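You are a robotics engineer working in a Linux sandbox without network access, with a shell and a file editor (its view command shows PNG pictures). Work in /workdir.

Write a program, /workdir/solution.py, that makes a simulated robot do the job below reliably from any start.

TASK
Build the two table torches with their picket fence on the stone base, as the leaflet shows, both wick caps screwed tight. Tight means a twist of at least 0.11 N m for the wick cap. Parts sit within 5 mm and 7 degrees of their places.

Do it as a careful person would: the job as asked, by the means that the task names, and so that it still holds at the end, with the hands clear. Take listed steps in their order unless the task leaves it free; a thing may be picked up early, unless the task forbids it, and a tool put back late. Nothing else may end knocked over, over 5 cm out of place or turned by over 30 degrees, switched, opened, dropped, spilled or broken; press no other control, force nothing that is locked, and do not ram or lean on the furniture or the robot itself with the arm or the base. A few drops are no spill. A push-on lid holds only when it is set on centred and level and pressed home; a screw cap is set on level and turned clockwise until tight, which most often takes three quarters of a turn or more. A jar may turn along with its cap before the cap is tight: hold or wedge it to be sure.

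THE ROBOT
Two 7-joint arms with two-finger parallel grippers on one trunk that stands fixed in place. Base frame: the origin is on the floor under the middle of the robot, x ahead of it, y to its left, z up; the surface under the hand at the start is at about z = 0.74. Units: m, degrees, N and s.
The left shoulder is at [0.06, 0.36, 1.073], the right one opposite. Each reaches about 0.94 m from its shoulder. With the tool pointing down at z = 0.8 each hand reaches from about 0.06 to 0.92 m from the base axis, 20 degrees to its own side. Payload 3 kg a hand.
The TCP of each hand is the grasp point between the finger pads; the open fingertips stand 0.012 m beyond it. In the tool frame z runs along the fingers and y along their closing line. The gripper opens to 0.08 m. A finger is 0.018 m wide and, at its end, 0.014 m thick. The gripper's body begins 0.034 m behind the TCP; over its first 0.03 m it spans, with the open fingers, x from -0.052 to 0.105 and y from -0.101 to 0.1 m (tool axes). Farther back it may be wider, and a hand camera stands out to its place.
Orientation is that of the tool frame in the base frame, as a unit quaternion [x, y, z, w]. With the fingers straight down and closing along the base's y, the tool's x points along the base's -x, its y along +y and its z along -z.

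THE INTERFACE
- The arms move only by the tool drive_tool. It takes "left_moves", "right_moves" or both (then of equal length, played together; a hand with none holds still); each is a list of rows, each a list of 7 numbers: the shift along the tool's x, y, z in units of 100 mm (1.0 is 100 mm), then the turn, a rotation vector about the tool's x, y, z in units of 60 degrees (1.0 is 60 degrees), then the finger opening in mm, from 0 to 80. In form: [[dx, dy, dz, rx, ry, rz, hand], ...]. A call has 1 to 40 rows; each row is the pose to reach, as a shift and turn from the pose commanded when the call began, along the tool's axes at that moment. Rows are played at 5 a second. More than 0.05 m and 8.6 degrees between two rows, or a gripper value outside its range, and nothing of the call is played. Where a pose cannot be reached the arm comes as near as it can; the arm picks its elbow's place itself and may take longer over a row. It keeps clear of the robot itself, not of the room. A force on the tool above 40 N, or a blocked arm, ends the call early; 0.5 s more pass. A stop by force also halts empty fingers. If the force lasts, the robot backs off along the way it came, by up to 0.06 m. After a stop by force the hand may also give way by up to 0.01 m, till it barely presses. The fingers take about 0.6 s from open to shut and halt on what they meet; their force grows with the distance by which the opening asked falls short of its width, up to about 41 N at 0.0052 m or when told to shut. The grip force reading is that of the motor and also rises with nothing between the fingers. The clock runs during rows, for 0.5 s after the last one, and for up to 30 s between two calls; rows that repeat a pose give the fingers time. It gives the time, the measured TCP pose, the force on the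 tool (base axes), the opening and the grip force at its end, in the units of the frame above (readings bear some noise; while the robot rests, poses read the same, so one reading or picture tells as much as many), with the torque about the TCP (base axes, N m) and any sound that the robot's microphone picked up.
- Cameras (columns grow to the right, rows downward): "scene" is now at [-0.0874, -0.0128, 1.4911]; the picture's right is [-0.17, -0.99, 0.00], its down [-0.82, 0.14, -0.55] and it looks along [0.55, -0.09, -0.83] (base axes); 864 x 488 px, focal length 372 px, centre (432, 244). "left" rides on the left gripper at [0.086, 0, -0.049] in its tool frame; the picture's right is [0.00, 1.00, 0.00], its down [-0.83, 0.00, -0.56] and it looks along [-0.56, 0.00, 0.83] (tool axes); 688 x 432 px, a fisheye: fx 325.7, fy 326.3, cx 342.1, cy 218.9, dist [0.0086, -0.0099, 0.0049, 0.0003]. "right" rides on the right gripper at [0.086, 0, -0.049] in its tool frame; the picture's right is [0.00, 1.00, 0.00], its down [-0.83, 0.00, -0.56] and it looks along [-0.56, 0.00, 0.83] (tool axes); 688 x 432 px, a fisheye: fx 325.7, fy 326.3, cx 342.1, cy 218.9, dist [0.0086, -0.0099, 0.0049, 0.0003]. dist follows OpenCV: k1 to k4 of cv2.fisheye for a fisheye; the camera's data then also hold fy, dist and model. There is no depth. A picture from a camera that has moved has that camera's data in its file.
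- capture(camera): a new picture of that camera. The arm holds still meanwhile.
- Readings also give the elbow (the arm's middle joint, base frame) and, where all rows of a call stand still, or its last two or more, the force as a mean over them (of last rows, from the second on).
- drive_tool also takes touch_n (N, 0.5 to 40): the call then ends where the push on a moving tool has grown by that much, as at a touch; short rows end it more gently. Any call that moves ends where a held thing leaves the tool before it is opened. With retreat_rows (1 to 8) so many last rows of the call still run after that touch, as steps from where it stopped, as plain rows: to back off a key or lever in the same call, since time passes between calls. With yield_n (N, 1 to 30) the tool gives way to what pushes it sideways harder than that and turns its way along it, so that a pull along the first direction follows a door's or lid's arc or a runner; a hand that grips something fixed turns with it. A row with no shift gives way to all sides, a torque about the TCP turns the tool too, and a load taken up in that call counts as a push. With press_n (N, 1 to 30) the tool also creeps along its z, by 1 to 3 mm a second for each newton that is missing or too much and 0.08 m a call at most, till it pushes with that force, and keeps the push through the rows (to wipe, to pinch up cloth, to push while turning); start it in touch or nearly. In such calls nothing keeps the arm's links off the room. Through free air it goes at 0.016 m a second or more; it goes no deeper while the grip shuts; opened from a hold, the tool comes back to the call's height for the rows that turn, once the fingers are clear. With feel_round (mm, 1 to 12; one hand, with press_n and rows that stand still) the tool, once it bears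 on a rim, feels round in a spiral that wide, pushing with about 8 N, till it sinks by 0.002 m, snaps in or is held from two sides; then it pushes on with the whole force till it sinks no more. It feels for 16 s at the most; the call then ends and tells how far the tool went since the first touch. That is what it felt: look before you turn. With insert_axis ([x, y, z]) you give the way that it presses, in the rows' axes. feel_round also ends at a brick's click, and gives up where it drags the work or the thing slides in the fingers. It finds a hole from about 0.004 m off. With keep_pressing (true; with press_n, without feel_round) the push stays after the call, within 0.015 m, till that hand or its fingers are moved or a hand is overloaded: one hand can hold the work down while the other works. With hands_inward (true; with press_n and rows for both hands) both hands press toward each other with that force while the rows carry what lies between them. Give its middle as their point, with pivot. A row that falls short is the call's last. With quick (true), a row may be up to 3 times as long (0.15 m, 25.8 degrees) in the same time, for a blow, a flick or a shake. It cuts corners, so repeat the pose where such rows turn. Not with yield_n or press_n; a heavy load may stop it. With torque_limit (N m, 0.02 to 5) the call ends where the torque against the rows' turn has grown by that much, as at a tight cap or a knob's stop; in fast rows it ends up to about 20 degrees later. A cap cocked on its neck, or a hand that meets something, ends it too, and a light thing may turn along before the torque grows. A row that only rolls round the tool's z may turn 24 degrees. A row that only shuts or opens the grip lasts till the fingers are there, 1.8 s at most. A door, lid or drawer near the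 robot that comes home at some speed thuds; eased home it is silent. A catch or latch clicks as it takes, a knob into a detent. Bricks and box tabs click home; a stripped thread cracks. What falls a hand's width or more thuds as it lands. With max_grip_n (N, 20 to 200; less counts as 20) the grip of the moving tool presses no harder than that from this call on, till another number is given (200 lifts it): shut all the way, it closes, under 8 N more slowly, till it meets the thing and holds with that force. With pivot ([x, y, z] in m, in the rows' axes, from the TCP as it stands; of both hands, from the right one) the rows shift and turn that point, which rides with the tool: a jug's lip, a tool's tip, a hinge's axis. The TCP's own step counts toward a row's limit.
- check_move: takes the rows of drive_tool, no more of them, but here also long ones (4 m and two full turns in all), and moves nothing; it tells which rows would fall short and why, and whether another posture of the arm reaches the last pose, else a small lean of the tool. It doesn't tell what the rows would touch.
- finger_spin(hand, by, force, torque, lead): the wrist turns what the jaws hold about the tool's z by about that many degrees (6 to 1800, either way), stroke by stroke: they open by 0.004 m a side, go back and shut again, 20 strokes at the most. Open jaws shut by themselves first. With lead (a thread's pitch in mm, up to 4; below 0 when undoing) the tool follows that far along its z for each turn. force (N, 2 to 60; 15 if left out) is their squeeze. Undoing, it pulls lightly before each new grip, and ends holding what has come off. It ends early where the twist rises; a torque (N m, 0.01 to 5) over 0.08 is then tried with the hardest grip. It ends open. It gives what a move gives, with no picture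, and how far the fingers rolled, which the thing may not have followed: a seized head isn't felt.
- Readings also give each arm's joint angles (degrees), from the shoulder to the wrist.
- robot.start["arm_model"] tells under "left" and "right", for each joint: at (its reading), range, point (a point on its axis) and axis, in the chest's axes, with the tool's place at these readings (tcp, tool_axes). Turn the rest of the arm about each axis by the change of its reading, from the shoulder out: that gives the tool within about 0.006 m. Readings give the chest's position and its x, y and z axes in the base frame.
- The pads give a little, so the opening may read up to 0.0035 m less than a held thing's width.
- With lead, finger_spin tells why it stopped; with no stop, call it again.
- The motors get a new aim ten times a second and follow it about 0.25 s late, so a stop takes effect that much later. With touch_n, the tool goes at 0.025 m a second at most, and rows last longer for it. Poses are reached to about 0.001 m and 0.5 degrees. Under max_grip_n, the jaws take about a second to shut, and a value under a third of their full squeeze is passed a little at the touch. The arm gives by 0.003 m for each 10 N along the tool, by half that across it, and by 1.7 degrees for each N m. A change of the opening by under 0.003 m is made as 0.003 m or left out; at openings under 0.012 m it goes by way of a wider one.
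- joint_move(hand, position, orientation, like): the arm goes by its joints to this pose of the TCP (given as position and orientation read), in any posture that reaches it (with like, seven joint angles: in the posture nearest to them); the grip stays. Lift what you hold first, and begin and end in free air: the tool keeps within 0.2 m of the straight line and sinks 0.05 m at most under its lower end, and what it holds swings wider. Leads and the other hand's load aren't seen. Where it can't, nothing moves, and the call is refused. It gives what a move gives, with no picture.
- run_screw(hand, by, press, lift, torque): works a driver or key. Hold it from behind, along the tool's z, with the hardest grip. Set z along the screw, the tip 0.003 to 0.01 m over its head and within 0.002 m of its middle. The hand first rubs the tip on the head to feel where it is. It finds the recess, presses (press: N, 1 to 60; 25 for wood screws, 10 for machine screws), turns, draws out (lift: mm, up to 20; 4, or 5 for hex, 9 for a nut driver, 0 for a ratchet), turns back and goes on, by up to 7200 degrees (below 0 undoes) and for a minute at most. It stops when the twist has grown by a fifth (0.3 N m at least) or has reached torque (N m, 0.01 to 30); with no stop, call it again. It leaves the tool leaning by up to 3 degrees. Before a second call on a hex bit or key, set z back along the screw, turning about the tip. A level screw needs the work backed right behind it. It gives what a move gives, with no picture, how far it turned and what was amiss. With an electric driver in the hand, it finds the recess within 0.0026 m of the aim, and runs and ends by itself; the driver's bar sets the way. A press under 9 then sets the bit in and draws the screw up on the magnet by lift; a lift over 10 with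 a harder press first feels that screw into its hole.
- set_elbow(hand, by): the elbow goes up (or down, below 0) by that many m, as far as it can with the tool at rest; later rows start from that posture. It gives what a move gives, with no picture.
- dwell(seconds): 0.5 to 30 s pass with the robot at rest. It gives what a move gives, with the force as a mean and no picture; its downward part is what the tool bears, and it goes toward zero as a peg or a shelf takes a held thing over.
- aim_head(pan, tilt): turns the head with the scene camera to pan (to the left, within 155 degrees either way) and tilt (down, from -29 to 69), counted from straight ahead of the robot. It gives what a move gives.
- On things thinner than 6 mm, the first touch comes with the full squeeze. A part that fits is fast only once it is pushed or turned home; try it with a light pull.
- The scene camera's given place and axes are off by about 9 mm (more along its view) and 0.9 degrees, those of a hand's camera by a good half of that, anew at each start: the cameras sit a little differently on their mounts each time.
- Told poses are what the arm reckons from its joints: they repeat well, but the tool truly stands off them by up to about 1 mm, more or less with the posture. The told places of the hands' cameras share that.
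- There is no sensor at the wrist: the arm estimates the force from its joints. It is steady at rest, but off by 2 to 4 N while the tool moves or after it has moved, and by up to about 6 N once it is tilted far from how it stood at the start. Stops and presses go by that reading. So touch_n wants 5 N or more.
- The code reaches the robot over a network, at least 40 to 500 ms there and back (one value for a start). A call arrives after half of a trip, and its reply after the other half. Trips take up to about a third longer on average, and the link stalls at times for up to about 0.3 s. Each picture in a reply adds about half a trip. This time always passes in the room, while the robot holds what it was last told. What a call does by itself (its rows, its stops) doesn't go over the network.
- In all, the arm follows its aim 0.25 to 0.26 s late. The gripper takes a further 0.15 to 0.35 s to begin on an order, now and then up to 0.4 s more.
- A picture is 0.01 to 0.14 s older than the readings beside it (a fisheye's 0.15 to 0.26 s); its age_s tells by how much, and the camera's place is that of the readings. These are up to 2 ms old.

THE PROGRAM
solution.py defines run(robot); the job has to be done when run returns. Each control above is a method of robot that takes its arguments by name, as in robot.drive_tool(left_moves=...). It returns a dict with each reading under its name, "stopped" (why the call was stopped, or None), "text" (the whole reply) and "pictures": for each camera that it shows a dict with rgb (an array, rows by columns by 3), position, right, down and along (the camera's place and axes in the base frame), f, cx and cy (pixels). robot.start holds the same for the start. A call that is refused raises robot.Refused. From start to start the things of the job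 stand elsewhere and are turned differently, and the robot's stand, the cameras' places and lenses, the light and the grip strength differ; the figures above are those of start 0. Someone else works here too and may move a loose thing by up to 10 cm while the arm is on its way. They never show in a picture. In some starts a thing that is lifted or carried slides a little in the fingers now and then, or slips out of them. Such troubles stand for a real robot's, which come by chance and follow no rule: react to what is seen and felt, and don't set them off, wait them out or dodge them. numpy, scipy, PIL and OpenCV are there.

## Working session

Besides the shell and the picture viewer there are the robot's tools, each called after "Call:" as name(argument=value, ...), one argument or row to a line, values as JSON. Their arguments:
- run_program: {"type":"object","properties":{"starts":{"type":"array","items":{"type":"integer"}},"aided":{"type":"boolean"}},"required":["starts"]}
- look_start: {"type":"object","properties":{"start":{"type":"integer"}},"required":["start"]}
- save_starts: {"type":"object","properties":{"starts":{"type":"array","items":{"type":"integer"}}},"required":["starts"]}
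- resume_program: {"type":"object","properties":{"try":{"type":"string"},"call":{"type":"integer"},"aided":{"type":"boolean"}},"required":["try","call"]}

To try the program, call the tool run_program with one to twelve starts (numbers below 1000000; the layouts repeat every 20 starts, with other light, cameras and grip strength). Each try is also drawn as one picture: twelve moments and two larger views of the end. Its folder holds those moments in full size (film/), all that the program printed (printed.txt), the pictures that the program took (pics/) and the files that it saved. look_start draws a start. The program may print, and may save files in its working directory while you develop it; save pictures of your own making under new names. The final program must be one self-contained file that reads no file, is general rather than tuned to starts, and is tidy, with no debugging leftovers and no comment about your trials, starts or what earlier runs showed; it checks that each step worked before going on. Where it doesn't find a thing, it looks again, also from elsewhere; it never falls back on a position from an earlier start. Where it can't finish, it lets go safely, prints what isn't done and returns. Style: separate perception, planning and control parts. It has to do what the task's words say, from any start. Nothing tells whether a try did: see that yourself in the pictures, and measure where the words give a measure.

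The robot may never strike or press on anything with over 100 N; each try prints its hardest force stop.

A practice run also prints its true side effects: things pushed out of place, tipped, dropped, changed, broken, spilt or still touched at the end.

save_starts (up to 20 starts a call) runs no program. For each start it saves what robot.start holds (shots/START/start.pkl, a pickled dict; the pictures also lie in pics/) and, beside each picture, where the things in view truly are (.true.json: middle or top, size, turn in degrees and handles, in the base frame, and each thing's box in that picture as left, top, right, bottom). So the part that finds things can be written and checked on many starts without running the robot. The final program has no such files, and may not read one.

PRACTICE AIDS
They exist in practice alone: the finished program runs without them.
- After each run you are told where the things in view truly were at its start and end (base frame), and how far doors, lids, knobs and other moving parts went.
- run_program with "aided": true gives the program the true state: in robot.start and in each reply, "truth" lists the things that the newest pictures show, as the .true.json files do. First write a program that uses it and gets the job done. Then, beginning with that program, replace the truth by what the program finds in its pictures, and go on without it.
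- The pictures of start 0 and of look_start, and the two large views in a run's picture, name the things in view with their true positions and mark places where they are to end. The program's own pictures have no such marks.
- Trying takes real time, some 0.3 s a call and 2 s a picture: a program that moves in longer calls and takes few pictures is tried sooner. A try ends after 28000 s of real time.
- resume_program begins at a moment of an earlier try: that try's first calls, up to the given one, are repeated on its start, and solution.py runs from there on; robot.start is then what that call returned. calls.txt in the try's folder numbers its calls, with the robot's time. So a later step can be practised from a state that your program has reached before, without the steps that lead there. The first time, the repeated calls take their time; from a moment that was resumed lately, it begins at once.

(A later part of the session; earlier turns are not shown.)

Call:
run_program(
  starts=[400,402,405,406,408,409,411,414,416,417,418,419],
  aided=true,
)

```text
start 400: the program crashed; ended at 81 s after 35 calls; force stops 0; side effects: tt cane0 is still touched; picture: runs/024_start400/film.png
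truly, at the start (base frame, m): small picket fence middle [0.316, 0.067, 0.779], turned -76.0 degrees; bamboo cane middle [0.398, 0.288, 0.816], turned -88.0 degrees; torch basket middle [0.321, 0.275, 0.784], turned -9.0 degrees; torch canister middle [0.552, -0.244, 0.773], turned -41.0 degrees; bamboo cane middle [0.401, 0.224, 0.816], turned -88.0 degrees; torch basket middle [0.541, 0.221, 0.784], turned 168.0 degrees; torch canister middle [0.376, -0.29, 0.773], turned 103.0 degrees; wick cap middle [0.359, -0.41, 0.756], turned 6.0 degrees; wick cap middle [0.492, -0.394, 0.756], turned 177.0 degrees; leaflet middle [0.729, -0.26, 0.873], turned -87.0 degrees; cane holder middle [0.399, 0.256, 0.755], turned -88.0 degrees; pink rugby ball middle [0.6, 0.36, 0.796], turned -87.0 degrees; torch base stone middle [0.45, -0.02, 0.758], turned -90.0 degrees
truly, at the end (base frame, m): small picket fence middle [0.316, 0.067, 0.779], turned -76.0 degrees; bamboo cane middle [0.398, 0.288, 0.816], turned -88.0 degrees; torch basket middle [0.321, 0.275, 0.784], turned -9.0 degrees; torch canister middle [0.552, -0.244, 0.773], turned -41.0 degrees; bamboo cane middle [0.401, 0.224, 0.816], turned -88.0 degrees; torch basket middle [0.541, 0.221, 0.784], turned 168.0 degrees; torch canister middle [0.376, -0.29, 0.773], turned 103.0 degrees; wick cap middle [0.359, -0.41, 0.756], turned 6.0 degrees; wick cap middle [0.492, -0.394, 0.756], turned 177.0 degrees; cane holder middle [0.399, 0.256, 0.755], turned -88.0 degrees; pink rugby ball middle [0.6, 0.36, 0.796], turned -87.0 degrees; torch base stone middle [0.45, -0.02, 0.758], turned -90.0 degrees; leaflet middle [0.729, -0.26, 0.873], turned -87.0 degrees
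Traceback (most recent call last):
  File "solution.py", line 1916, in run
    try: _run(_Spy(robot))
         ~~~~^^^^^^^^^^^^^
  File "solution.py", line 1854, in run
    undone = Job(robot).work()
  File "solution.py", line 1534, in work
    steps[0][1]()
    ~~~~~~~~~~~^^
  File "solution.py", line 1616, in fit
    self.pick(plan)
    ~~~~~~~~~^^^^^^
  File "solution.py", line 1945, in _pk
    return _pick(s, plan)
  File "solution.py", line 1668, in pick
    self.take(arm, thing, stance, plan)
    ~~~~~~~~~^^^^^^^^^^^^^^^^^^^^^^^^^^
  File "solution.py", line 1677, in take
    arm.move(route([arm.stance, *arm.stance.way_out(plan.carry[0].place[2])], arm.frame, LIFT_STEP))
                                 ~~~~~~~~~~~~~~~~~~^^^^^^^^^^^^^^^^^^^^^^^^
  File "solution.py", line 848, in way_out
    return [self.raised(0.02), self.hover().at(self.place[2] + 0.025)] * self.steep + [self.hover().at(height)]
           ~~~~~~~~~~~~~~~~~~~~~~~~~~~~~~~~~~~~~~~~~~~~~~~~~~~~~~~~~~~~^~~~~~~~~~~~
TypeError: can't multiply sequence by non-int of type 'numpy.bool'

start 402: the program crashed; ended at 69 s after 35 calls; force stops 0; side effects: tt cane1 is still touched; picture: runs/024_start402/film.png
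truly, at the start (base frame, m): small picket fence middle [0.499, 0.037, 0.779], turned -86.0 degrees; bamboo cane middle [0.576, 0.343, 0.816], turned -75.0 degrees; torch basket middle [0.467, 0.247, 0.784], turned -113.0 degrees; torch canister middle [0.54, -0.204, 0.773], turned -143.0 degrees; bamboo cane middle [0.592, 0.281, 0.816], turned -75.0 degrees; torch basket middle [0.498, 0.47, 0.784], turned 70.0 degrees; torch canister middle [0.534, -0.311, 0.773], turned -3.0 degrees; wick cap middle [0.696, -0.211, 0.756], turned 167.0 degrees; wick cap middle [0.614, -0.194, 0.756], turned -146.0 degrees; cane holder middle [0.584, 0.312, 0.755], turned -75.0 degrees; pink rugby ball middle [0.75, 0.41, 0.796], turned -87.0 degrees; torch base stone middle [0.6, 0.03, 0.758], turned -90.0 degrees; leaflet middle [0.911, -0.264, 0.873], turned -104.0 degrees
truly, at the end (base frame, m): small picket fence middle [0.499, 0.037, 0.779], turned -86.0 degrees; bamboo cane middle [0.576, 0.343, 0.816], turned -75.0 degrees; torch basket middle [0.467, 0.247, 0.784], turned -113.0 degrees; torch canister middle [0.54, -0.204, 0.773], turned -143.0 degrees; bamboo cane middle [0.593, 0.282, 0.816], turned -75.0 degrees; torch basket middle [0.498, 0.47, 0.784], turned 70.0 degrees; torch canister middle [0.534, -0.311, 0.773], turned -3.0 degrees; wick cap middle [0.696, -0.211, 0.756], turned 167.0 degrees; wick cap middle [0.614, -0.194, 0.756], turned -146.0 degrees; cane holder middle [0.584, 0.312, 0.755], turned -75.0 degrees; pink rugby ball middle [0.75, 0.41, 0.796], turned -87.0 degrees; torch base stone middle [0.6, 0.03, 0.758], turned -90.0 degrees; leaflet middle [0.911, -0.264, 0.873], turned -104.0 degrees
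Traceback (most recent call last):
  File "solution.py", line 1916, in run
    try: _run(_Spy(robot))
         ~~~~^^^^^^^^^^^^^
  File "solution.py", line 1854, in run
    undone = Job(robot).work()
  File "solution.py", line 1534, in work
    steps[0][1]()
    ~~~~~~~~~~~^^
  File "solution.py", line 1616, in fit
    self.pick(plan)
    ~~~~~~~~~^^^^^^
  File "solution.py", line 1945, in _pk
    return _pick(s, plan)
  File "solution.py", line 1668, in pick
    self.take(arm, thing, stance, plan)
    ~~~~~~~~~^^^^^^^^^^^^^^^^^^^^^^^^^^
  File "solution.py", line 1677, in take
    arm.move(route([arm.stance, *arm.stance.way_out(plan.carry[0].place[2])], arm.frame, LIFT_STEP))
                                 ~~~~~~~~~~~~~~~~~~^^^^^^^^^^^^^^^^^^^^^^^^
  File "solution.py", line 848, in way_out
    return [self.raised(0.02), self.hover().at(self.place[2] + 0.025)] * self.steep + [self.hover().at(height)]
           ~~~~~~~~~~~~~~~~~~~~~~~~~~~~~~~~~~~~~~~~~~~~~~~~~~~~~~~~~~~~^~~~~~~~~~~~
TypeError: can't multiply sequence by non-int of type 'numpy.bool'

start 405: the program crashed; ended at 74 s after 35 calls; force stops 0; side effects: tt cane1 is still touched; picture: runs/024_start405/film.png
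truly, at the start (base frame, m): small picket fence middle [0.317, -0.017, 0.779], turned -84.0 degrees; bamboo cane middle [0.57, 0.193, 0.816], turned -76.0 degrees; torch basket middle [0.469, 0.385, 0.784], turned 37.0 degrees; torch canister middle [0.449, -0.251, 0.773], turned -29.0 degrees; bamboo cane middle [0.586, 0.131, 0.816], turned -76.0 degrees; torch basket middle [0.398, 0.228, 0.784], turned -69.0 degrees; torch canister middle [0.521, -0.294, 0.773], turned -91.0 degrees; wick cap middle [0.545, -0.16, 0.756], turned 35.0 degrees; wick cap middle [0.385, -0.326, 0.756], turned -141.0 degrees; leaflet middle [0.74, -0.314, 0.873], turned -85.0 degrees; cane holder middle [0.578, 0.162, 0.755], turned -76.0 degrees; torch base stone middle [0.45, -0.02, 0.758], turned -90.0 degrees; pink rugby ball middle [0.6, 0.36, 0.796], turned -87.0 degrees
truly, at the end (base frame, m): small picket fence middle [0.317, -0.017, 0.779], turned -84.0 degrees; bamboo cane middle [0.57, 0.193, 0.816], turned -76.0 degrees; torch basket middle [0.469, 0.385, 0.784], turned 37.0 degrees; torch canister middle [0.449, -0.251, 0.773], turned -29.0 degrees; bamboo cane middle [0.586, 0.131, 0.816], turned -76.0 degrees; torch basket middle [0.398, 0.228, 0.784], turned -69.0 degrees; torch canister middle [0.521, -0.294, 0.773], turned -91.0 degrees; wick cap middle [0.545, -0.16, 0.756], turned 35.0 degrees; wick cap middle [0.385, -0.326, 0.756], turned -141.0 degrees; cane holder middle [0.578, 0.162, 0.755], turned -76.0 degrees; torch base stone middle [0.45, -0.02, 0.758], turned -90.0 degrees; pink rugby ball middle [0.6, 0.36, 0.796], turned -87.0 degrees; leaflet middle [0.74, -0.314, 0.873], turned -85.0 degrees
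Traceback (most recent call last):
  File "solution.py", line 1916, in run
    try: _run(_Spy(robot))
         ~~~~^^^^^^^^^^^^^
  File "solution.py", line 1854, in run
    undone = Job(robot).work()
  File "solution.py", line 1534, in work
    steps[0][1]()
    ~~~~~~~~~~~^^
  File "solution.py", line 1616, in fit
    self.pick(plan)
    ~~~~~~~~~^^^^^^
  File "solution.py", line 1945, in _pk
    return _pick(s, plan)
  File "solution.py", line 1668, in pick
    self.take(arm, thing, stance, plan)
    ~~~~~~~~~^^^^^^^^^^^^^^^^^^^^^^^^^^
  File "solution.py", line 1677, in take
    arm.move(route([arm.stance, *arm.stance.way_out(plan.carry[0].place[2])], arm.frame, LIFT_STEP))
                                 ~~~~~~~~~~~~~~~~~~^^^^^^^^^^^^^^^^^^^^^^^^
  File "solution.py", line 848, in way_out
    return [self.raised(0.02), self.hover().at(self.place[2] + 0.025)] * self.steep + [self.hover().at(height)]
           ~~~~~~~~~~~~~~~~~~~~~~~~~~~~~~~~~~~~~~~~~~~~~~~~~~~~~~~~~~~~^~~~~~~~~~~~
TypeError: can't multiply sequence by non-int of type 'numpy.bool'

start 406: the program crashed; ended at 73 s after 35 calls; force stops 0; side effects: tt cane1 is still touched; picture: runs/024_start406/film.png
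truly, at the start (base frame, m): small picket fence middle [0.48, -0.018, 0.779], turned -84.0 degrees; bamboo cane middle [0.603, 0.275, 0.816], turned -82.0 degrees; torch basket middle [0.468, 0.227, 0.784], turned 69.0 degrees; torch canister middle [0.549, -0.22, 0.773], turned 161.0 degrees; bamboo cane middle [0.611, 0.212, 0.816], turned -82.0 degrees; torch basket middle [0.552, 0.419, 0.784], turned -70.0 degrees; torch canister middle [0.444, -0.253, 0.773], turned -42.0 degrees; wick cap middle [0.628, -0.235, 0.756], turned 158.0 degrees; wick cap middle [0.512, -0.309, 0.756], turned 49.0 degrees; cane holder middle [0.607, 0.244, 0.755], turned -82.0 degrees; leaflet middle [0.838, -0.267, 0.873], turned -79.0 degrees; torch base stone middle [0.6, 0.03, 0.758], turned -90.0 degrees; pink rugby ball middle [0.75, 0.41, 0.796], turned -87.0 degrees
truly, at the end (base frame, m): small picket fence middle [0.48, -0.018, 0.779], turned -84.0 degrees; bamboo cane middle [0.603, 0.275, 0.816], turned -82.0 degrees; torch basket middle [0.468, 0.227, 0.784], turned 69.0 degrees; torch canister middle [0.549, -0.22, 0.773], turned 161.0 degrees; bamboo cane middle [0.611, 0.212, 0.816], turned -82.0 degrees; torch basket middle [0.552, 0.419, 0.784], turned -70.0 degrees; torch canister middle [0.444, -0.253, 0.773], turned -42.0 degrees; wick cap middle [0.628, -0.235, 0.756], turned 158.0 degrees; wick cap middle [0.512, -0.309, 0.756], turned 49.0 degrees; cane holder middle [0.607, 0.244, 0.755], turned -82.0 degrees; torch base stone middle [0.6, 0.03, 0.758], turned -90.0 degrees; pink rugby ball middle [0.75, 0.41, 0.796], turned -87.0 degrees; leaflet middle [0.838, -0.267, 0.873], turned -79.0 degrees
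Traceback (most recent call last):
  File "solution.py", line 1916, in run
    try: _run(_Spy(robot))
         ~~~~^^^^^^^^^^^^^
  File "solution.py", line 1854, in run
    undone = Job(robot).work()
  File "solution.py", line 1534, in work
    steps[0][1]()
    ~~~~~~~~~~~^^
  File "solution.py", line 1616, in fit
    self.pick(plan)
    ~~~~~~~~~^^^^^^
  File "solution.py", line 1945, in _pk
    return _pick(s, plan)
  File "solution.py", line 1668, in pick
    self.take(arm, thing, stance, plan)
    ~~~~~~~~~^^^^^^^^^^^^^^^^^^^^^^^^^^
  File "solution.py", line 1677, in take
    arm.move(route([arm.stance, *arm.stance.way_out(plan.carry[0].place[2])], arm.frame, LIFT_STEP))
                                 ~~~~~~~~~~~~~~~~~~^^^^^^^^^^^^^^^^^^^^^^^^
  File "solution.py", line 848, in way_out
    return [self.raised(0.02), self.hover().at(self.place[2] + 0.025)] * self.steep + [self.hover().at(height)]
           ~~~~~~~~~~~~~~~~~~~~~~~~~~~~~~~~~~~~~~~~~~~~~~~~~~~~~~~~~~~~^~~~~~~~~~~~
TypeError: can't multiply sequence by non-int of type 'numpy.bool'

start 408: the program crashed; ended at 75 s after 35 calls; force stops 0; side effects: tt cane0 is still touched; picture: runs/024_start408/film.png
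truly, at the start (base frame, m): small picket fence middle [0.409, -0.089, 0.779], turned -97.0 degrees; bamboo cane middle [0.441, 0.238, 0.816], turned -106.0 degrees; torch basket middle [0.531, 0.289, 0.784], turned 57.0 degrees; torch canister middle [0.376, -0.273, 0.773], turned -90.0 degrees; bamboo cane middle [0.423, 0.176, 0.816], turned -106.0 degrees; torch basket middle [0.533, 0.435, 0.784], turned 36.0 degrees; torch canister middle [0.585, -0.232, 0.773], turned 48.0 degrees; wick cap middle [0.463, -0.233, 0.756], turned 180.0 degrees; wick cap middle [0.503, -0.289, 0.756], turned 65.0 degrees; cane holder middle [0.432, 0.207, 0.755], turned -106.0 degrees; leaflet middle [0.803, -0.182, 0.873], turned -98.0 degrees; torch base stone middle [0.55, 0.03, 0.758], turned -90.0 degrees; pink rugby ball middle [0.7, 0.41, 0.796], turned -87.0 degrees
truly, at the end (base frame, m): small picket fence middle [0.409, -0.089, 0.779], turned -97.0 degrees; bamboo cane middle [0.441, 0.238, 0.816], turned -106.0 degrees; torch basket middle [0.531, 0.289, 0.784], turned 57.0 degrees; torch canister middle [0.376, -0.273, 0.773], turned -90.0 degrees; bamboo cane middle [0.423, 0.176, 0.816], turned -106.0 degrees; torch basket middle [0.533, 0.435, 0.784], turned 36.0 degrees; torch canister middle [0.585, -0.232, 0.773], turned 48.0 degrees; wick cap middle [0.463, -0.233, 0.756], turned 180.0 degrees; wick cap middle [0.503, -0.289, 0.756], turned 65.0 degrees; cane holder middle [0.432, 0.207, 0.755], turned -106.0 degrees; torch base stone middle [0.55, 0.03, 0.758], turned -90.0 degrees; pink rugby ball middle [0.7, 0.41, 0.796], turned -87.0 degrees; leaflet middle [0.803, -0.182, 0.873], turned -98.0 degrees
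Traceback (most recent call last):
  File "solution.py", line 1916, in run
    try: _run(_Spy(robot))
         ~~~~^^^^^^^^^^^^^
  File "solution.py", line 1854, in run
    undone = Job(robot).work()
  File "solution.py", line 1534, in work
    steps[0][1]()
    ~~~~~~~~~~~^^
  File "solution.py", line 1616, in fit
    self.pick(plan)
    ~~~~~~~~~^^^^^^
  File "solution.py", line 1945, in _pk
    return _pick(s, plan)
  File "solution.py", line 1668, in pick
    self.take(arm, thing, stance, plan)
    ~~~~~~~~~^^^^^^^^^^^^^^^^^^^^^^^^^^
  File "solution.py", line 1677, in take
    arm.move(route([arm.stance, *arm.stance.way_out(plan.carry[0].place[2])], arm.frame, LIFT_STEP))
                                 ~~~~~~~~~~~~~~~~~~^^^^^^^^^^^^^^^^^^^^^^^^
  File "solution.py", line 848, in way_out
    return [self.raised(0.02), self.hover().at(self.place[2] + 0.025)] * self.steep + [self.hover().at(height)]
           ~~~~~~~~~~~~~~~~~~~~~~~~~~~~~~~~~~~~~~~~~~~~~~~~~~~~~~~~~~~~^~~~~~~~~~~~
TypeError: can't multiply sequence by non-int of type 'numpy.bool'

start 409: the program crashed; ended at 94 s after 36 calls; force stops 0; side effects: tt wick0 is still touched; picture: runs/024_start409/film.png
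truly, at the start (base frame, m): small picket fence middle [0.361, -0.092, 0.779], turned -115.0 degrees; bamboo cane middle [0.491, 0.288, 0.816], turned -52.0 degrees; torch basket middle [0.397, 0.351, 0.784], turned 173.0 degrees; torch canister middle [0.473, -0.374, 0.773], turned -8.0 degrees; bamboo cane middle [0.53, 0.237, 0.816], turned -52.0 degrees; torch basket middle [0.516, 0.394, 0.784], turned -42.0 degrees; torch canister middle [0.601, -0.158, 0.773], turned 38.0 degrees; wick cap middle [0.619, 0.053, 0.756], turned -124.0 degrees; wick cap middle [0.461, -0.264, 0.756], turned -57.0 degrees; leaflet middle [0.781, -0.202, 0.873], turned -90.0 degrees; cane holder middle [0.51, 0.263, 0.755], turned -52.0 degrees; pink rugby ball middle [0.65, 0.41, 0.796], turned -87.0 degrees; torch base stone middle [0.5, 0.03, 0.758], turned -90.0 degrees
truly, at the end (base frame, m): small picket fence middle [0.361, -0.092, 0.779], turned -115.0 degrees; bamboo cane middle [0.491, 0.288, 0.816], turned -52.0 degrees; torch basket middle [0.397, 0.351, 0.784], turned 173.0 degrees; torch canister middle [0.473, -0.374, 0.773], turned -8.0 degrees; bamboo cane middle [0.53, 0.237, 0.816], turned -52.0 degrees; torch basket middle [0.516, 0.394, 0.784], turned -42.0 degrees; torch canister middle [0.601, -0.158, 0.773], turned 38.0 degrees; wick cap middle [0.619, 0.053, 0.757], turned -124.0 degrees; wick cap middle [0.461, -0.264, 0.756], turned -57.0 degrees; torch base stone middle [0.5, 0.03, 0.758], turned -90.0 degrees; cane holder middle [0.51, 0.263, 0.755], turned -52.0 degrees; leaflet middle [0.781, -0.202, 0.873], turned -90.0 degrees; pink rugby ball middle [0.65, 0.41, 0.796], turned -87.0 degrees
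Traceback (most recent call last):
  File "solution.py", line 1916, in run
    try: _run(_Spy(robot))
         ~~~~^^^^^^^^^^^^^
  File "solution.py", line 1854, in run
    undone = Job(robot).work()
  File "solution.py", line 1532, in work
    self.make_room()
    ~~~~~~~~~~~~~~^^
  File "solution.py", line 1606, in make_room
    self.make_ready(thing, y)
    ~~~~~~~~~~~~~~~^^^^^^^^^^
  File "solution.py", line 1646, in make_ready
    self.pick(plan)
    ~~~~~~~~~^^^^^^
  File "solution.py", line 1945, in _pk
    return _pick(s, plan)
  File "solution.py", line 1668, in pick
    self.take(arm, thing, stance, plan)
    ~~~~~~~~~^^^^^^^^^^^^^^^^^^^^^^^^^^
  File "solution.py", line 1677, in take
    arm.move(route([arm.stance, *arm.stance.way_out(plan.carry[0].place[2])], arm.frame, LIFT_STEP))
                                 ~~~~~~~~~~~~~~~~~~^^^^^^^^^^^^^^^^^^^^^^^^
  File "solution.py", line 848, in way_out
    return [self.raised(0.02), self.hover().at(self.place[2] + 0.025)] * self.steep + [self.hover().at(height)]
           ~~~~~~~~~~~~~~~~~~~~~~~~~~~~~~~~~~~~~~~~~~~~~~~~~~~~~~~~~~~~^~~~~~~~~~~~
TypeError: can't multiply sequence by non-int of type 'numpy.bool'

start 411: the program crashed; ended at 82 s after 35 calls; force stops 0; side effects: tt cane1 is still touched; picture: runs/024_start411/film.png
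truly, at the start (base frame, m): small picket fence middle [0.417, -0.028, 0.779], turned -88.0 degrees; bamboo cane middle [0.657, 0.146, 0.816], turned -75.0 degrees; torch basket middle [0.401, 0.199, 0.784], turned -95.0 degrees; torch canister middle [0.488, -0.251, 0.773], turned -94.0 degrees; bamboo cane middle [0.674, 0.085, 0.816], turned -75.0 degrees; torch basket middle [0.517, 0.312, 0.784], turned 50.0 degrees; torch canister middle [0.558, -0.283, 0.773], turned -138.0 degrees; wick cap middle [0.588, -0.196, 0.756], turned -179.0 degrees; wick cap middle [0.426, -0.168, 0.756], turned 64.0 degrees; leaflet middle [0.823, -0.203, 0.873], turned -89.0 degrees; cane holder middle [0.666, 0.116, 0.755], turned -75.0 degrees; torch base stone middle [0.55, -0.02, 0.758], turned -90.0 degrees; pink rugby ball middle [0.7, 0.36, 0.796], turned -87.0 degrees
truly, at the end (base frame, m): small picket fence middle [0.417, -0.028, 0.779], turned -88.0 degrees; bamboo cane middle [0.657, 0.146, 0.816], turned -75.0 degrees; torch basket middle [0.401, 0.199, 0.784], turned -95.0 degrees; torch canister middle [0.488, -0.251, 0.773], turned -94.0 degrees; bamboo cane middle [0.674, 0.085, 0.816], turned -75.0 degrees; torch basket middle [0.517, 0.312, 0.784], turned 50.0 degrees; torch canister middle [0.558, -0.283, 0.773], turned -138.0 degrees; wick cap middle [0.588, -0.196, 0.756], turned -179.0 degrees; wick cap middle [0.426, -0.168, 0.756], turned 64.0 degrees; cane holder middle [0.666, 0.116, 0.755], turned -75.0 degrees; torch base stone middle [0.55, -0.02, 0.758], turned -90.0 degrees; pink rugby ball middle [0.7, 0.36, 0.796], turned -87.0 degrees; leaflet middle [0.823, -0.203, 0.873], turned -89.0 degrees
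Traceback (most recent call last):
  File "solution.py", line 1916, in run
    try: _run(_Spy(robot))
         ~~~~^^^^^^^^^^^^^
  File "solution.py", line 1854, in run
    undone = Job(robot).work()
  File "solution.py", line 1534, in work
    steps[0][1]()
    ~~~~~~~~~~~^^
  File "solution.py", line 1616, in fit
    self.pick(plan)
    ~~~~~~~~~^^^^^^
  File "solution.py", line 1945, in _pk
    return _pick(s, plan)
  File "solution.py", line 1668, in pick
    self.take(arm, thing, stance, plan)
    ~~~~~~~~~^^^^^^^^^^^^^^^^^^^^^^^^^^
  File "solution.py", line 1677, in take
    arm.move(route([arm.stance, *arm.stance.way_out(plan.carry[0].place[2])], arm.frame, LIFT_STEP))
                                 ~~~~~~~~~~~~~~~~~~^^^^^^^^^^^^^^^^^^^^^^^^
  File "solution.py", line 848, in way_out
    return [self.raised(0.02), self.hover().at(self.place[2] + 0.025)] * self.steep + [self.hover().at(height)]
           ~~~~~~~~~~~~~~~~~~~~~~~~~~~~~~~~~~~~~~~~~~~~~~~~~~~~~~~~~~~~^~~~~~~~~~~~
TypeError: can't multiply sequence by non-int of type 'numpy.bool'

start 414: the program crashed; ended at 63 s after 35 calls; force stops 0; side effects: tt cane1 is still touched; picture: runs/024_start414/film.png
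truly, at the start (base frame, m): small picket fence middle [0.482, -0.091, 0.779], turned -82.0 degrees; bamboo cane middle [0.641, 0.263, 0.816], turned -58.0 degrees; torch basket middle [0.603, 0.395, 0.784], turned 157.0 degrees; torch canister middle [0.615, -0.298, 0.773], turned -16.0 degrees; bamboo cane middle [0.675, 0.209, 0.816], turned -58.0 degrees; torch basket middle [0.503, 0.374, 0.784], turned 18.0 degrees; torch canister middle [0.606, -0.222, 0.773], turned 52.0 degrees; wick cap middle [0.506, -0.262, 0.756], turned -66.0 degrees; wick cap middle [0.448, -0.301, 0.756], turned 68.0 degrees; cane holder middle [0.658, 0.236, 0.755], turned -58.0 degrees; pink rugby ball middle [0.75, 0.41, 0.796], turned -87.0 degrees; torch base stone middle [0.6, 0.03, 0.758], turned -90.0 degrees
truly, at the end (base frame, m): small picket fence middle [0.482, -0.091, 0.779], turned -82.0 degrees; bamboo cane middle [0.641, 0.263, 0.816], turned -58.0 degrees; torch basket middle [0.603, 0.395, 0.784], turned 157.0 degrees; torch canister middle [0.615, -0.298, 0.773], turned -16.0 degrees; bamboo cane middle [0.676, 0.209, 0.816], turned -58.0 degrees; torch basket middle [0.503, 0.374, 0.784], turned 18.0 degrees; torch canister middle [0.606, -0.222, 0.773], turned 52.0 degrees; wick cap middle [0.506, -0.262, 0.756], turned -66.0 degrees; wick cap middle [0.448, -0.301, 0.756], turned 68.0 degrees; cane holder middle [0.658, 0.236, 0.755], turned -58.0 degrees; torch base stone middle [0.6, 0.03, 0.758], turned -90.0 degrees; pink rugby ball middle [0.75, 0.41, 0.796], turned -87.0 degrees; leaflet middle [0.904, -0.251, 0.873], turned -99.0 degrees
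Traceback (most recent call last):
  File "solution.py", line 1916, in run
    try: _run(_Spy(robot))
         ~~~~^^^^^^^^^^^^^
  File "solution.py", line 1854, in run
    undone = Job(robot).work()
  File "solution.py", line 1534, in work
    steps[0][1]()
    ~~~~~~~~~~~^^
  File "solution.py", line 1616, in fit
    self.pick(plan)
    ~~~~~~~~~^^^^^^
  File "solution.py", line 1945, in _pk
    return _pick(s, plan)
  File "solution.py", line 1668, in pick
    self.take(arm, thing, stance, plan)
    ~~~~~~~~~^^^^^^^^^^^^^^^^^^^^^^^^^^
  File "solution.py", line 1677, in take
    arm.move(route([arm.stance, *arm.stance.way_out(plan.carry[0].place[2])], arm.frame, LIFT_STEP))
                                 ~~~~~~~~~~~~~~~~~~^^^^^^^^^^^^^^^^^^^^^^^^
  File "solution.py", line 848, in way_out
    return [self.raised(0.02), self.hover().at(self.place[2] + 0.025)] * self.steep + [self.hover().at(height)]
           ~~~~~~~~~~~~~~~~~~~~~~~~~~~~~~~~~~~~~~~~~~~~~~~~~~~~~~~~~~~~^~~~~~~~~~~~
TypeError: can't multiply sequence by non-int of type 'numpy.bool'

start 416: the program crashed; ended at 83 s after 35 calls; force stops 0; side effects: tt cane1 is still touched; picture: runs/024_start416/film.png
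truly, at the start (base frame, m): small picket fence middle [0.476, -0.005, 0.779], turned -96.0 degrees; bamboo cane middle [0.617, 0.33, 0.816], turned -96.0 degrees; torch basket middle [0.522, 0.303, 0.784], turned 71.0 degrees; torch canister middle [0.601, -0.178, 0.773], turned -14.0 degrees; bamboo cane middle [0.611, 0.266, 0.816], turned -96.0 degrees; torch basket middle [0.45, 0.197, 0.784], turned -171.0 degrees; torch canister middle [0.479, -0.373, 0.773], turned -39.0 degrees; wick cap middle [0.452, -0.252, 0.756], turned -137.0 degrees; wick cap middle [0.628, -0.288, 0.756], turned -146.0 degrees; cane holder middle [0.614, 0.298, 0.755], turned -96.0 degrees; torch base stone middle [0.6, 0.03, 0.758], turned -90.0 degrees; pink rugby ball middle [0.75, 0.41, 0.796], turned -87.0 degrees; leaflet middle [0.913, -0.233, 0.873], turned -76.0 degrees
truly, at the end (base frame, m): small picket fence middle [0.476, -0.005, 0.779], turned -96.0 degrees; bamboo cane middle [0.617, 0.33, 0.816], turned -96.0 degrees; torch basket middle [0.522, 0.303, 0.784], turned 71.0 degrees; torch canister middle [0.601, -0.178, 0.773], turned -14.0 degrees; bamboo cane middle [0.611, 0.266, 0.816], turned -96.0 degrees; torch basket middle [0.45, 0.197, 0.784], turned -171.0 degrees; torch canister middle [0.479, -0.373, 0.773], turned -39.0 degrees; wick cap middle [0.452, -0.252, 0.756], turned -137.0 degrees; wick cap middle [0.628, -0.288, 0.756], turned -146.0 degrees; cane holder middle [0.614, 0.298, 0.755], turned -96.0 degrees; pink rugby ball middle [0.75, 0.41, 0.796], turned -87.0 degrees; torch base stone middle [0.6, 0.03, 0.758], turned -90.0 degrees; leaflet middle [0.913, -0.233, 0.873], turned -76.0 degrees
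Traceback (most recent call last):
  File "solution.py", line 1916, in run
    try: _run(_Spy(robot))
         ~~~~^^^^^^^^^^^^^
  File "solution.py", line 1854, in run
    undone = Job(robot).work()
  File "solution.py", line 1534, in work
    steps[0][1]()
    ~~~~~~~~~~~^^
  File "solution.py", line 1616, in fit
    self.pick(plan)
    ~~~~~~~~~^^^^^^
  File "solution.py", line 1945, in _pk
    return _pick(s, plan)
  File "solution.py", line 1668, in pick
    self.take(arm, thing, stance, plan)
    ~~~~~~~~~^^^^^^^^^^^^^^^^^^^^^^^^^^
  File "solution.py", line 1677, in take
    arm.move(route([arm.stance, *arm.stance.way_out(plan.carry[0].place[2])], arm.frame, LIFT_STEP))
                                 ~~~~~~~~~~~~~~~~~~^^^^^^^^^^^^^^^^^^^^^^^^
  File "solution.py", line 848, in way_out
    return [self.raised(0.02), self.hover().at(self.place[2] + 0.025)] * self.steep + [self.hover().at(height)]
           ~~~~~~~~~~~~~~~~~~~~~~~~~~~~~~~~~~~~~~~~~~~~~~~~~~~~~~~~~~~~^~~~~~~~~~~~
TypeError: can't multiply sequence by non-int of type 'numpy.bool'

start 417: the program crashed; ended at 94 s after 34 calls; force stops 0; side effects: tt wick0 is still touched; picture: runs/024_start417/film.png
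truly, at the start (base frame, m): small picket fence middle [0.381, -0.097, 0.779], turned 79.0 degrees; bamboo cane middle [0.485, 0.357, 0.816], turned -89.0 degrees; torch basket middle [0.66, 0.175, 0.784], turned -58.0 degrees; torch canister middle [0.571, -0.279, 0.773], turned -95.0 degrees; bamboo cane middle [0.487, 0.293, 0.816], turned -89.0 degrees; torch basket middle [0.393, 0.315, 0.784], turned 150.0 degrees; torch canister middle [0.437, -0.358, 0.773], turned 116.0 degrees; wick cap middle [0.539, -0.138, 0.756], turned -28.0 degrees; wick cap middle [0.508, -0.257, 0.756], turned 24.0 degrees; leaflet middle [0.738, -0.231, 0.873], turned -84.0 degrees; pink rugby ball middle [0.65, 0.41, 0.796], turned -87.0 degrees; cane holder middle [0.486, 0.325, 0.755], turned -89.0 degrees; torch base stone middle [0.5, 0.03, 0.758], turned -90.0 degrees
truly, at the end (base frame, m): small picket fence middle [0.381, -0.097, 0.779], turned 79.0 degrees; bamboo cane middle [0.485, 0.357, 0.816], turned -89.0 degrees; torch basket middle [0.66, 0.175, 0.784], turned -58.0 degrees; torch canister middle [0.571, -0.279, 0.773], turned -95.0 degrees; bamboo cane middle [0.487, 0.293, 0.816], turned -89.0 degrees; torch basket middle [0.393, 0.315, 0.784], turned 150.0 degrees; torch canister middle [0.437, -0.358, 0.773], turned 116.0 degrees; wick cap middle [0.539, -0.138, 0.756], turned -28.0 degrees; wick cap middle [0.508, -0.257, 0.756], turned 24.0 degrees; torch base stone middle [0.5, 0.03, 0.758], turned -90.0 degrees; leaflet middle [0.738, -0.231, 0.873], turned -84.0 degrees; pink rugby ball middle [0.65, 0.41, 0.796], turned -87.0 degrees; cane holder middle [0.486, 0.325, 0.755], turned -89.0 degrees
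Traceback (most recent call last):
  File "solution.py", line 1916, in run
    try: _run(_Spy(robot))
         ~~~~^^^^^^^^^^^^^
  File "solution.py", line 1854, in run
    undone = Job(robot).work()
  File "solution.py", line 1532, in work
    self.make_room()
    ~~~~~~~~~~~~~~^^
  File "solution.py", line 1606, in make_room
    self.make_ready(thing, y)
    ~~~~~~~~~~~~~~~^^^^^^^^^^
  File "solution.py", line 1646, in make_ready
    self.pick(plan)
    ~~~~~~~~~^^^^^^
  File "solution.py", line 1945, in _pk
    return _pick(s, plan)
  File "solution.py", line 1668, in pick
    self.take(arm, thing, stance, plan)
    ~~~~~~~~~^^^^^^^^^^^^^^^^^^^^^^^^^^
  File "solution.py", line 1677, in take
    arm.move(route([arm.stance, *arm.stance.way_out(plan.carry[0].place[2])], arm.frame, LIFT_STEP))
                                 ~~~~~~~~~~~~~~~~~~^^^^^^^^^^^^^^^^^^^^^^^^
  File "solution.py", line 848, in way_out
    return [self.raised(0.02), self.hover().at(self.place[2] + 0.025)] * self.steep + [self.hover().at(height)]
           ~~~~~~~~~~~~~~~~~~~~~~~~~~~~~~~~~~~~~~~~~~~~~~~~~~~~~~~~~~~~^~~~~~~~~~~~
TypeError: can't multiply sequence by non-int of type 'numpy.bool'

start 418: the program crashed; ended at 81 s after 35 calls; force stops 0; side effects: tt cane0 is still touched; picture: runs/024_start418/film.png
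truly, at the start (base frame, m): small picket fence middle [0.637, -0.007, 0.779], turned -99.0 degrees; bamboo cane middle [0.76, 0.268, 0.816], turned -76.0 degrees; torch basket middle [0.624, 0.2, 0.784], turned 130.0 degrees; torch canister middle [0.73, -0.271, 0.773], turned 24.0 degrees; bamboo cane middle [0.775, 0.205, 0.816], turned -76.0 degrees; torch basket middle [0.632, 0.297, 0.784], turned 2.0 degrees; torch canister middle [0.596, -0.255, 0.773], turned -98.0 degrees; wick cap middle [0.723, -0.199, 0.756], turned 39.0 degrees; wick cap middle [0.642, -0.181, 0.756], turned 178.0 degrees; cane holder middle [0.768, 0.237, 0.755], turned -76.0 degrees; torch base stone middle [0.75, -0.02, 0.758], turned -90.0 degrees; pink rugby ball middle [0.9, 0.36, 0.796], turned -87.0 degrees
truly, at the end (base frame, m): small picket fence middle [0.637, -0.007, 0.779], turned -99.0 degrees; bamboo cane middle [0.76, 0.267, 0.816], turned -76.0 degrees; torch basket middle [0.624, 0.2, 0.784], turned 130.0 degrees; torch canister middle [0.73, -0.271, 0.773], turned 24.0 degrees; bamboo cane middle [0.775, 0.205, 0.816], turned -76.0 degrees; torch basket middle [0.632, 0.297, 0.784], turned 2.0 degrees; torch canister middle [0.596, -0.255, 0.773], turned -98.0 degrees; wick cap middle [0.723, -0.199, 0.756], turned 39.0 degrees; wick cap middle [0.642, -0.181, 0.756], turned 178.0 degrees; cane holder middle [0.768, 0.237, 0.755], turned -76.0 degrees; pink rugby ball middle [0.9, 0.36, 0.796], turned -87.0 degrees; torch base stone middle [0.75, -0.02, 0.758], turned -90.0 degrees
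Traceback (most recent call last):
  File "solution.py", line 1916, in run
    try: _run(_Spy(robot))
         ~~~~^^^^^^^^^^^^^
  File "solution.py", line 1854, in run
    undone = Job(robot).work()
  File "solution.py", line 1534, in work
    steps[0][1]()
    ~~~~~~~~~~~^^
  File "solution.py", line 1616, in fit
    self.pick(plan)
    ~~~~~~~~~^^^^^^
  File "solution.py", line 1945, in _pk
    return _pick(s, plan)
  File "solution.py", line 1668, in pick
    self.take(arm, thing, stance, plan)
    ~~~~~~~~~^^^^^^^^^^^^^^^^^^^^^^^^^^
  File "solution.py", line 1677, in take
    arm.move(route([arm.stance, *arm.stance.way_out(plan.carry[0].place[2])], arm.frame, LIFT_STEP))
                                 ~~~~~~~~~~~~~~~~~~^^^^^^^^^^^^^^^^^^^^^^^^
  File "solution.py", line 848, in way_out
    return [self.raised(0.02), self.hover().at(self.place[2] + 0.025)] * self.steep + [self.hover().at(height)]
           ~~~~~~~~~~~~~~~~~~~~~~~~~~~~~~~~~~~~~~~~~~~~~~~~~~~~~~~~~~~~^~~~~~~~~~~~
TypeError: can't multiply sequence by non-int of type 'numpy.bool'

start 419: the program crashed; ended at 80 s after 35 calls; force stops 0; side effects: tt cane1 is still touched; picture: runs/024_start419/film.png
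truly, at the start (base frame, m): small picket fence middle [0.449, 0.081, 0.779], turned -94.0 degrees; bamboo cane middle [0.623, 0.286, 0.816], turned -91.0 degrees; torch basket middle [0.614, 0.426, 0.784], turned 43.0 degrees; torch canister middle [0.521, -0.164, 0.773], turned 164.0 degrees; bamboo cane middle [0.622, 0.222, 0.816], turned -91.0 degrees; torch basket middle [0.505, 0.293, 0.784], turned -12.0 degrees; torch canister middle [0.695, -0.179, 0.773], turned -136.0 degrees; wick cap middle [0.548, -0.294, 0.756], turned 36.0 degrees; wick cap middle [0.568, -0.4, 0.756], turned -153.0 degrees; cane holder middle [0.622, 0.254, 0.755], turned -91.0 degrees; torch base stone middle [0.6, 0.03, 0.758], turned -90.0 degrees; pink rugby ball middle [0.749, 0.412, 0.796], turned -88.0 degrees; leaflet middle [0.913, -0.204, 0.873], turned -75.0 degrees
truly, at the end (base frame, m): small picket fence middle [0.449, 0.081, 0.779], turned -94.0 degrees; bamboo cane middle [0.623, 0.286, 0.816], turned -91.0 degrees; torch basket middle [0.614, 0.426, 0.784], turned 43.0 degrees; torch canister middle [0.521, -0.164, 0.773], turned 164.0 degrees; bamboo cane middle [0.621, 0.222, 0.816], turned -91.0 degrees; torch basket middle [0.505, 0.293, 0.784], turned -12.0 degrees; torch canister middle [0.695, -0.179, 0.773], turned -136.0 degrees; wick cap middle [0.548, -0.294, 0.756], turned 36.0 degrees; wick cap middle [0.568, -0.4, 0.756], turned -153.0 degrees; cane holder middle [0.622, 0.254, 0.755], turned -91.0 degrees; torch base stone middle [0.6, 0.03, 0.758], turned -90.0 degrees; pink rugby ball middle [0.749, 0.412, 0.796], turned -88.0 degrees
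Traceback (most recent call last):
  File "solution.py", line 1916, in run
    try: _run(_Spy(robot))
         ~~~~^^^^^^^^^^^^^
  File "solution.py", line 1854, in run
    undone = Job(robot).work()
  File "solution.py", line 1534, in work
    steps[0][1]()
    ~~~~~~~~~~~^^
  File "solution.py", line 1616, in fit
    self.pick(plan)
    ~~~~~~~~~^^^^^^
  File "solution.py", line 1945, in _pk
    return _pick(s, plan)
  File "solution.py", line 1668, in pick
    self.take(arm, thing, stance, plan)
    ~~~~~~~~~^^^^^^^^^^^^^^^^^^^^^^^^^^
  File "solution.py", line 1677, in take
    arm.move(route([arm.stance, *arm.stance.way_out(plan.carry[0].place[2])], arm.frame, LIFT_STEP))
                                 ~~~~~~~~~~~~~~~~~~^^^^^^^^^^^^^^^^^^^^^^^^
  File "solution.py", line 848, in way_out
    return [self.raised(0.02), self.hover().at(self.place[2] + 0.025)] * self.steep + [self.hover().at(height)]
           ~~~~~~~~~~~~~~~~~~~~~~~~~~~~~~~~~~~~~~~~~~~~~~~~~~~~~~~~~~~~^~~~~~~~~~~~
TypeError: can't multiply sequence by non-int of type 'numpy.bool'
```

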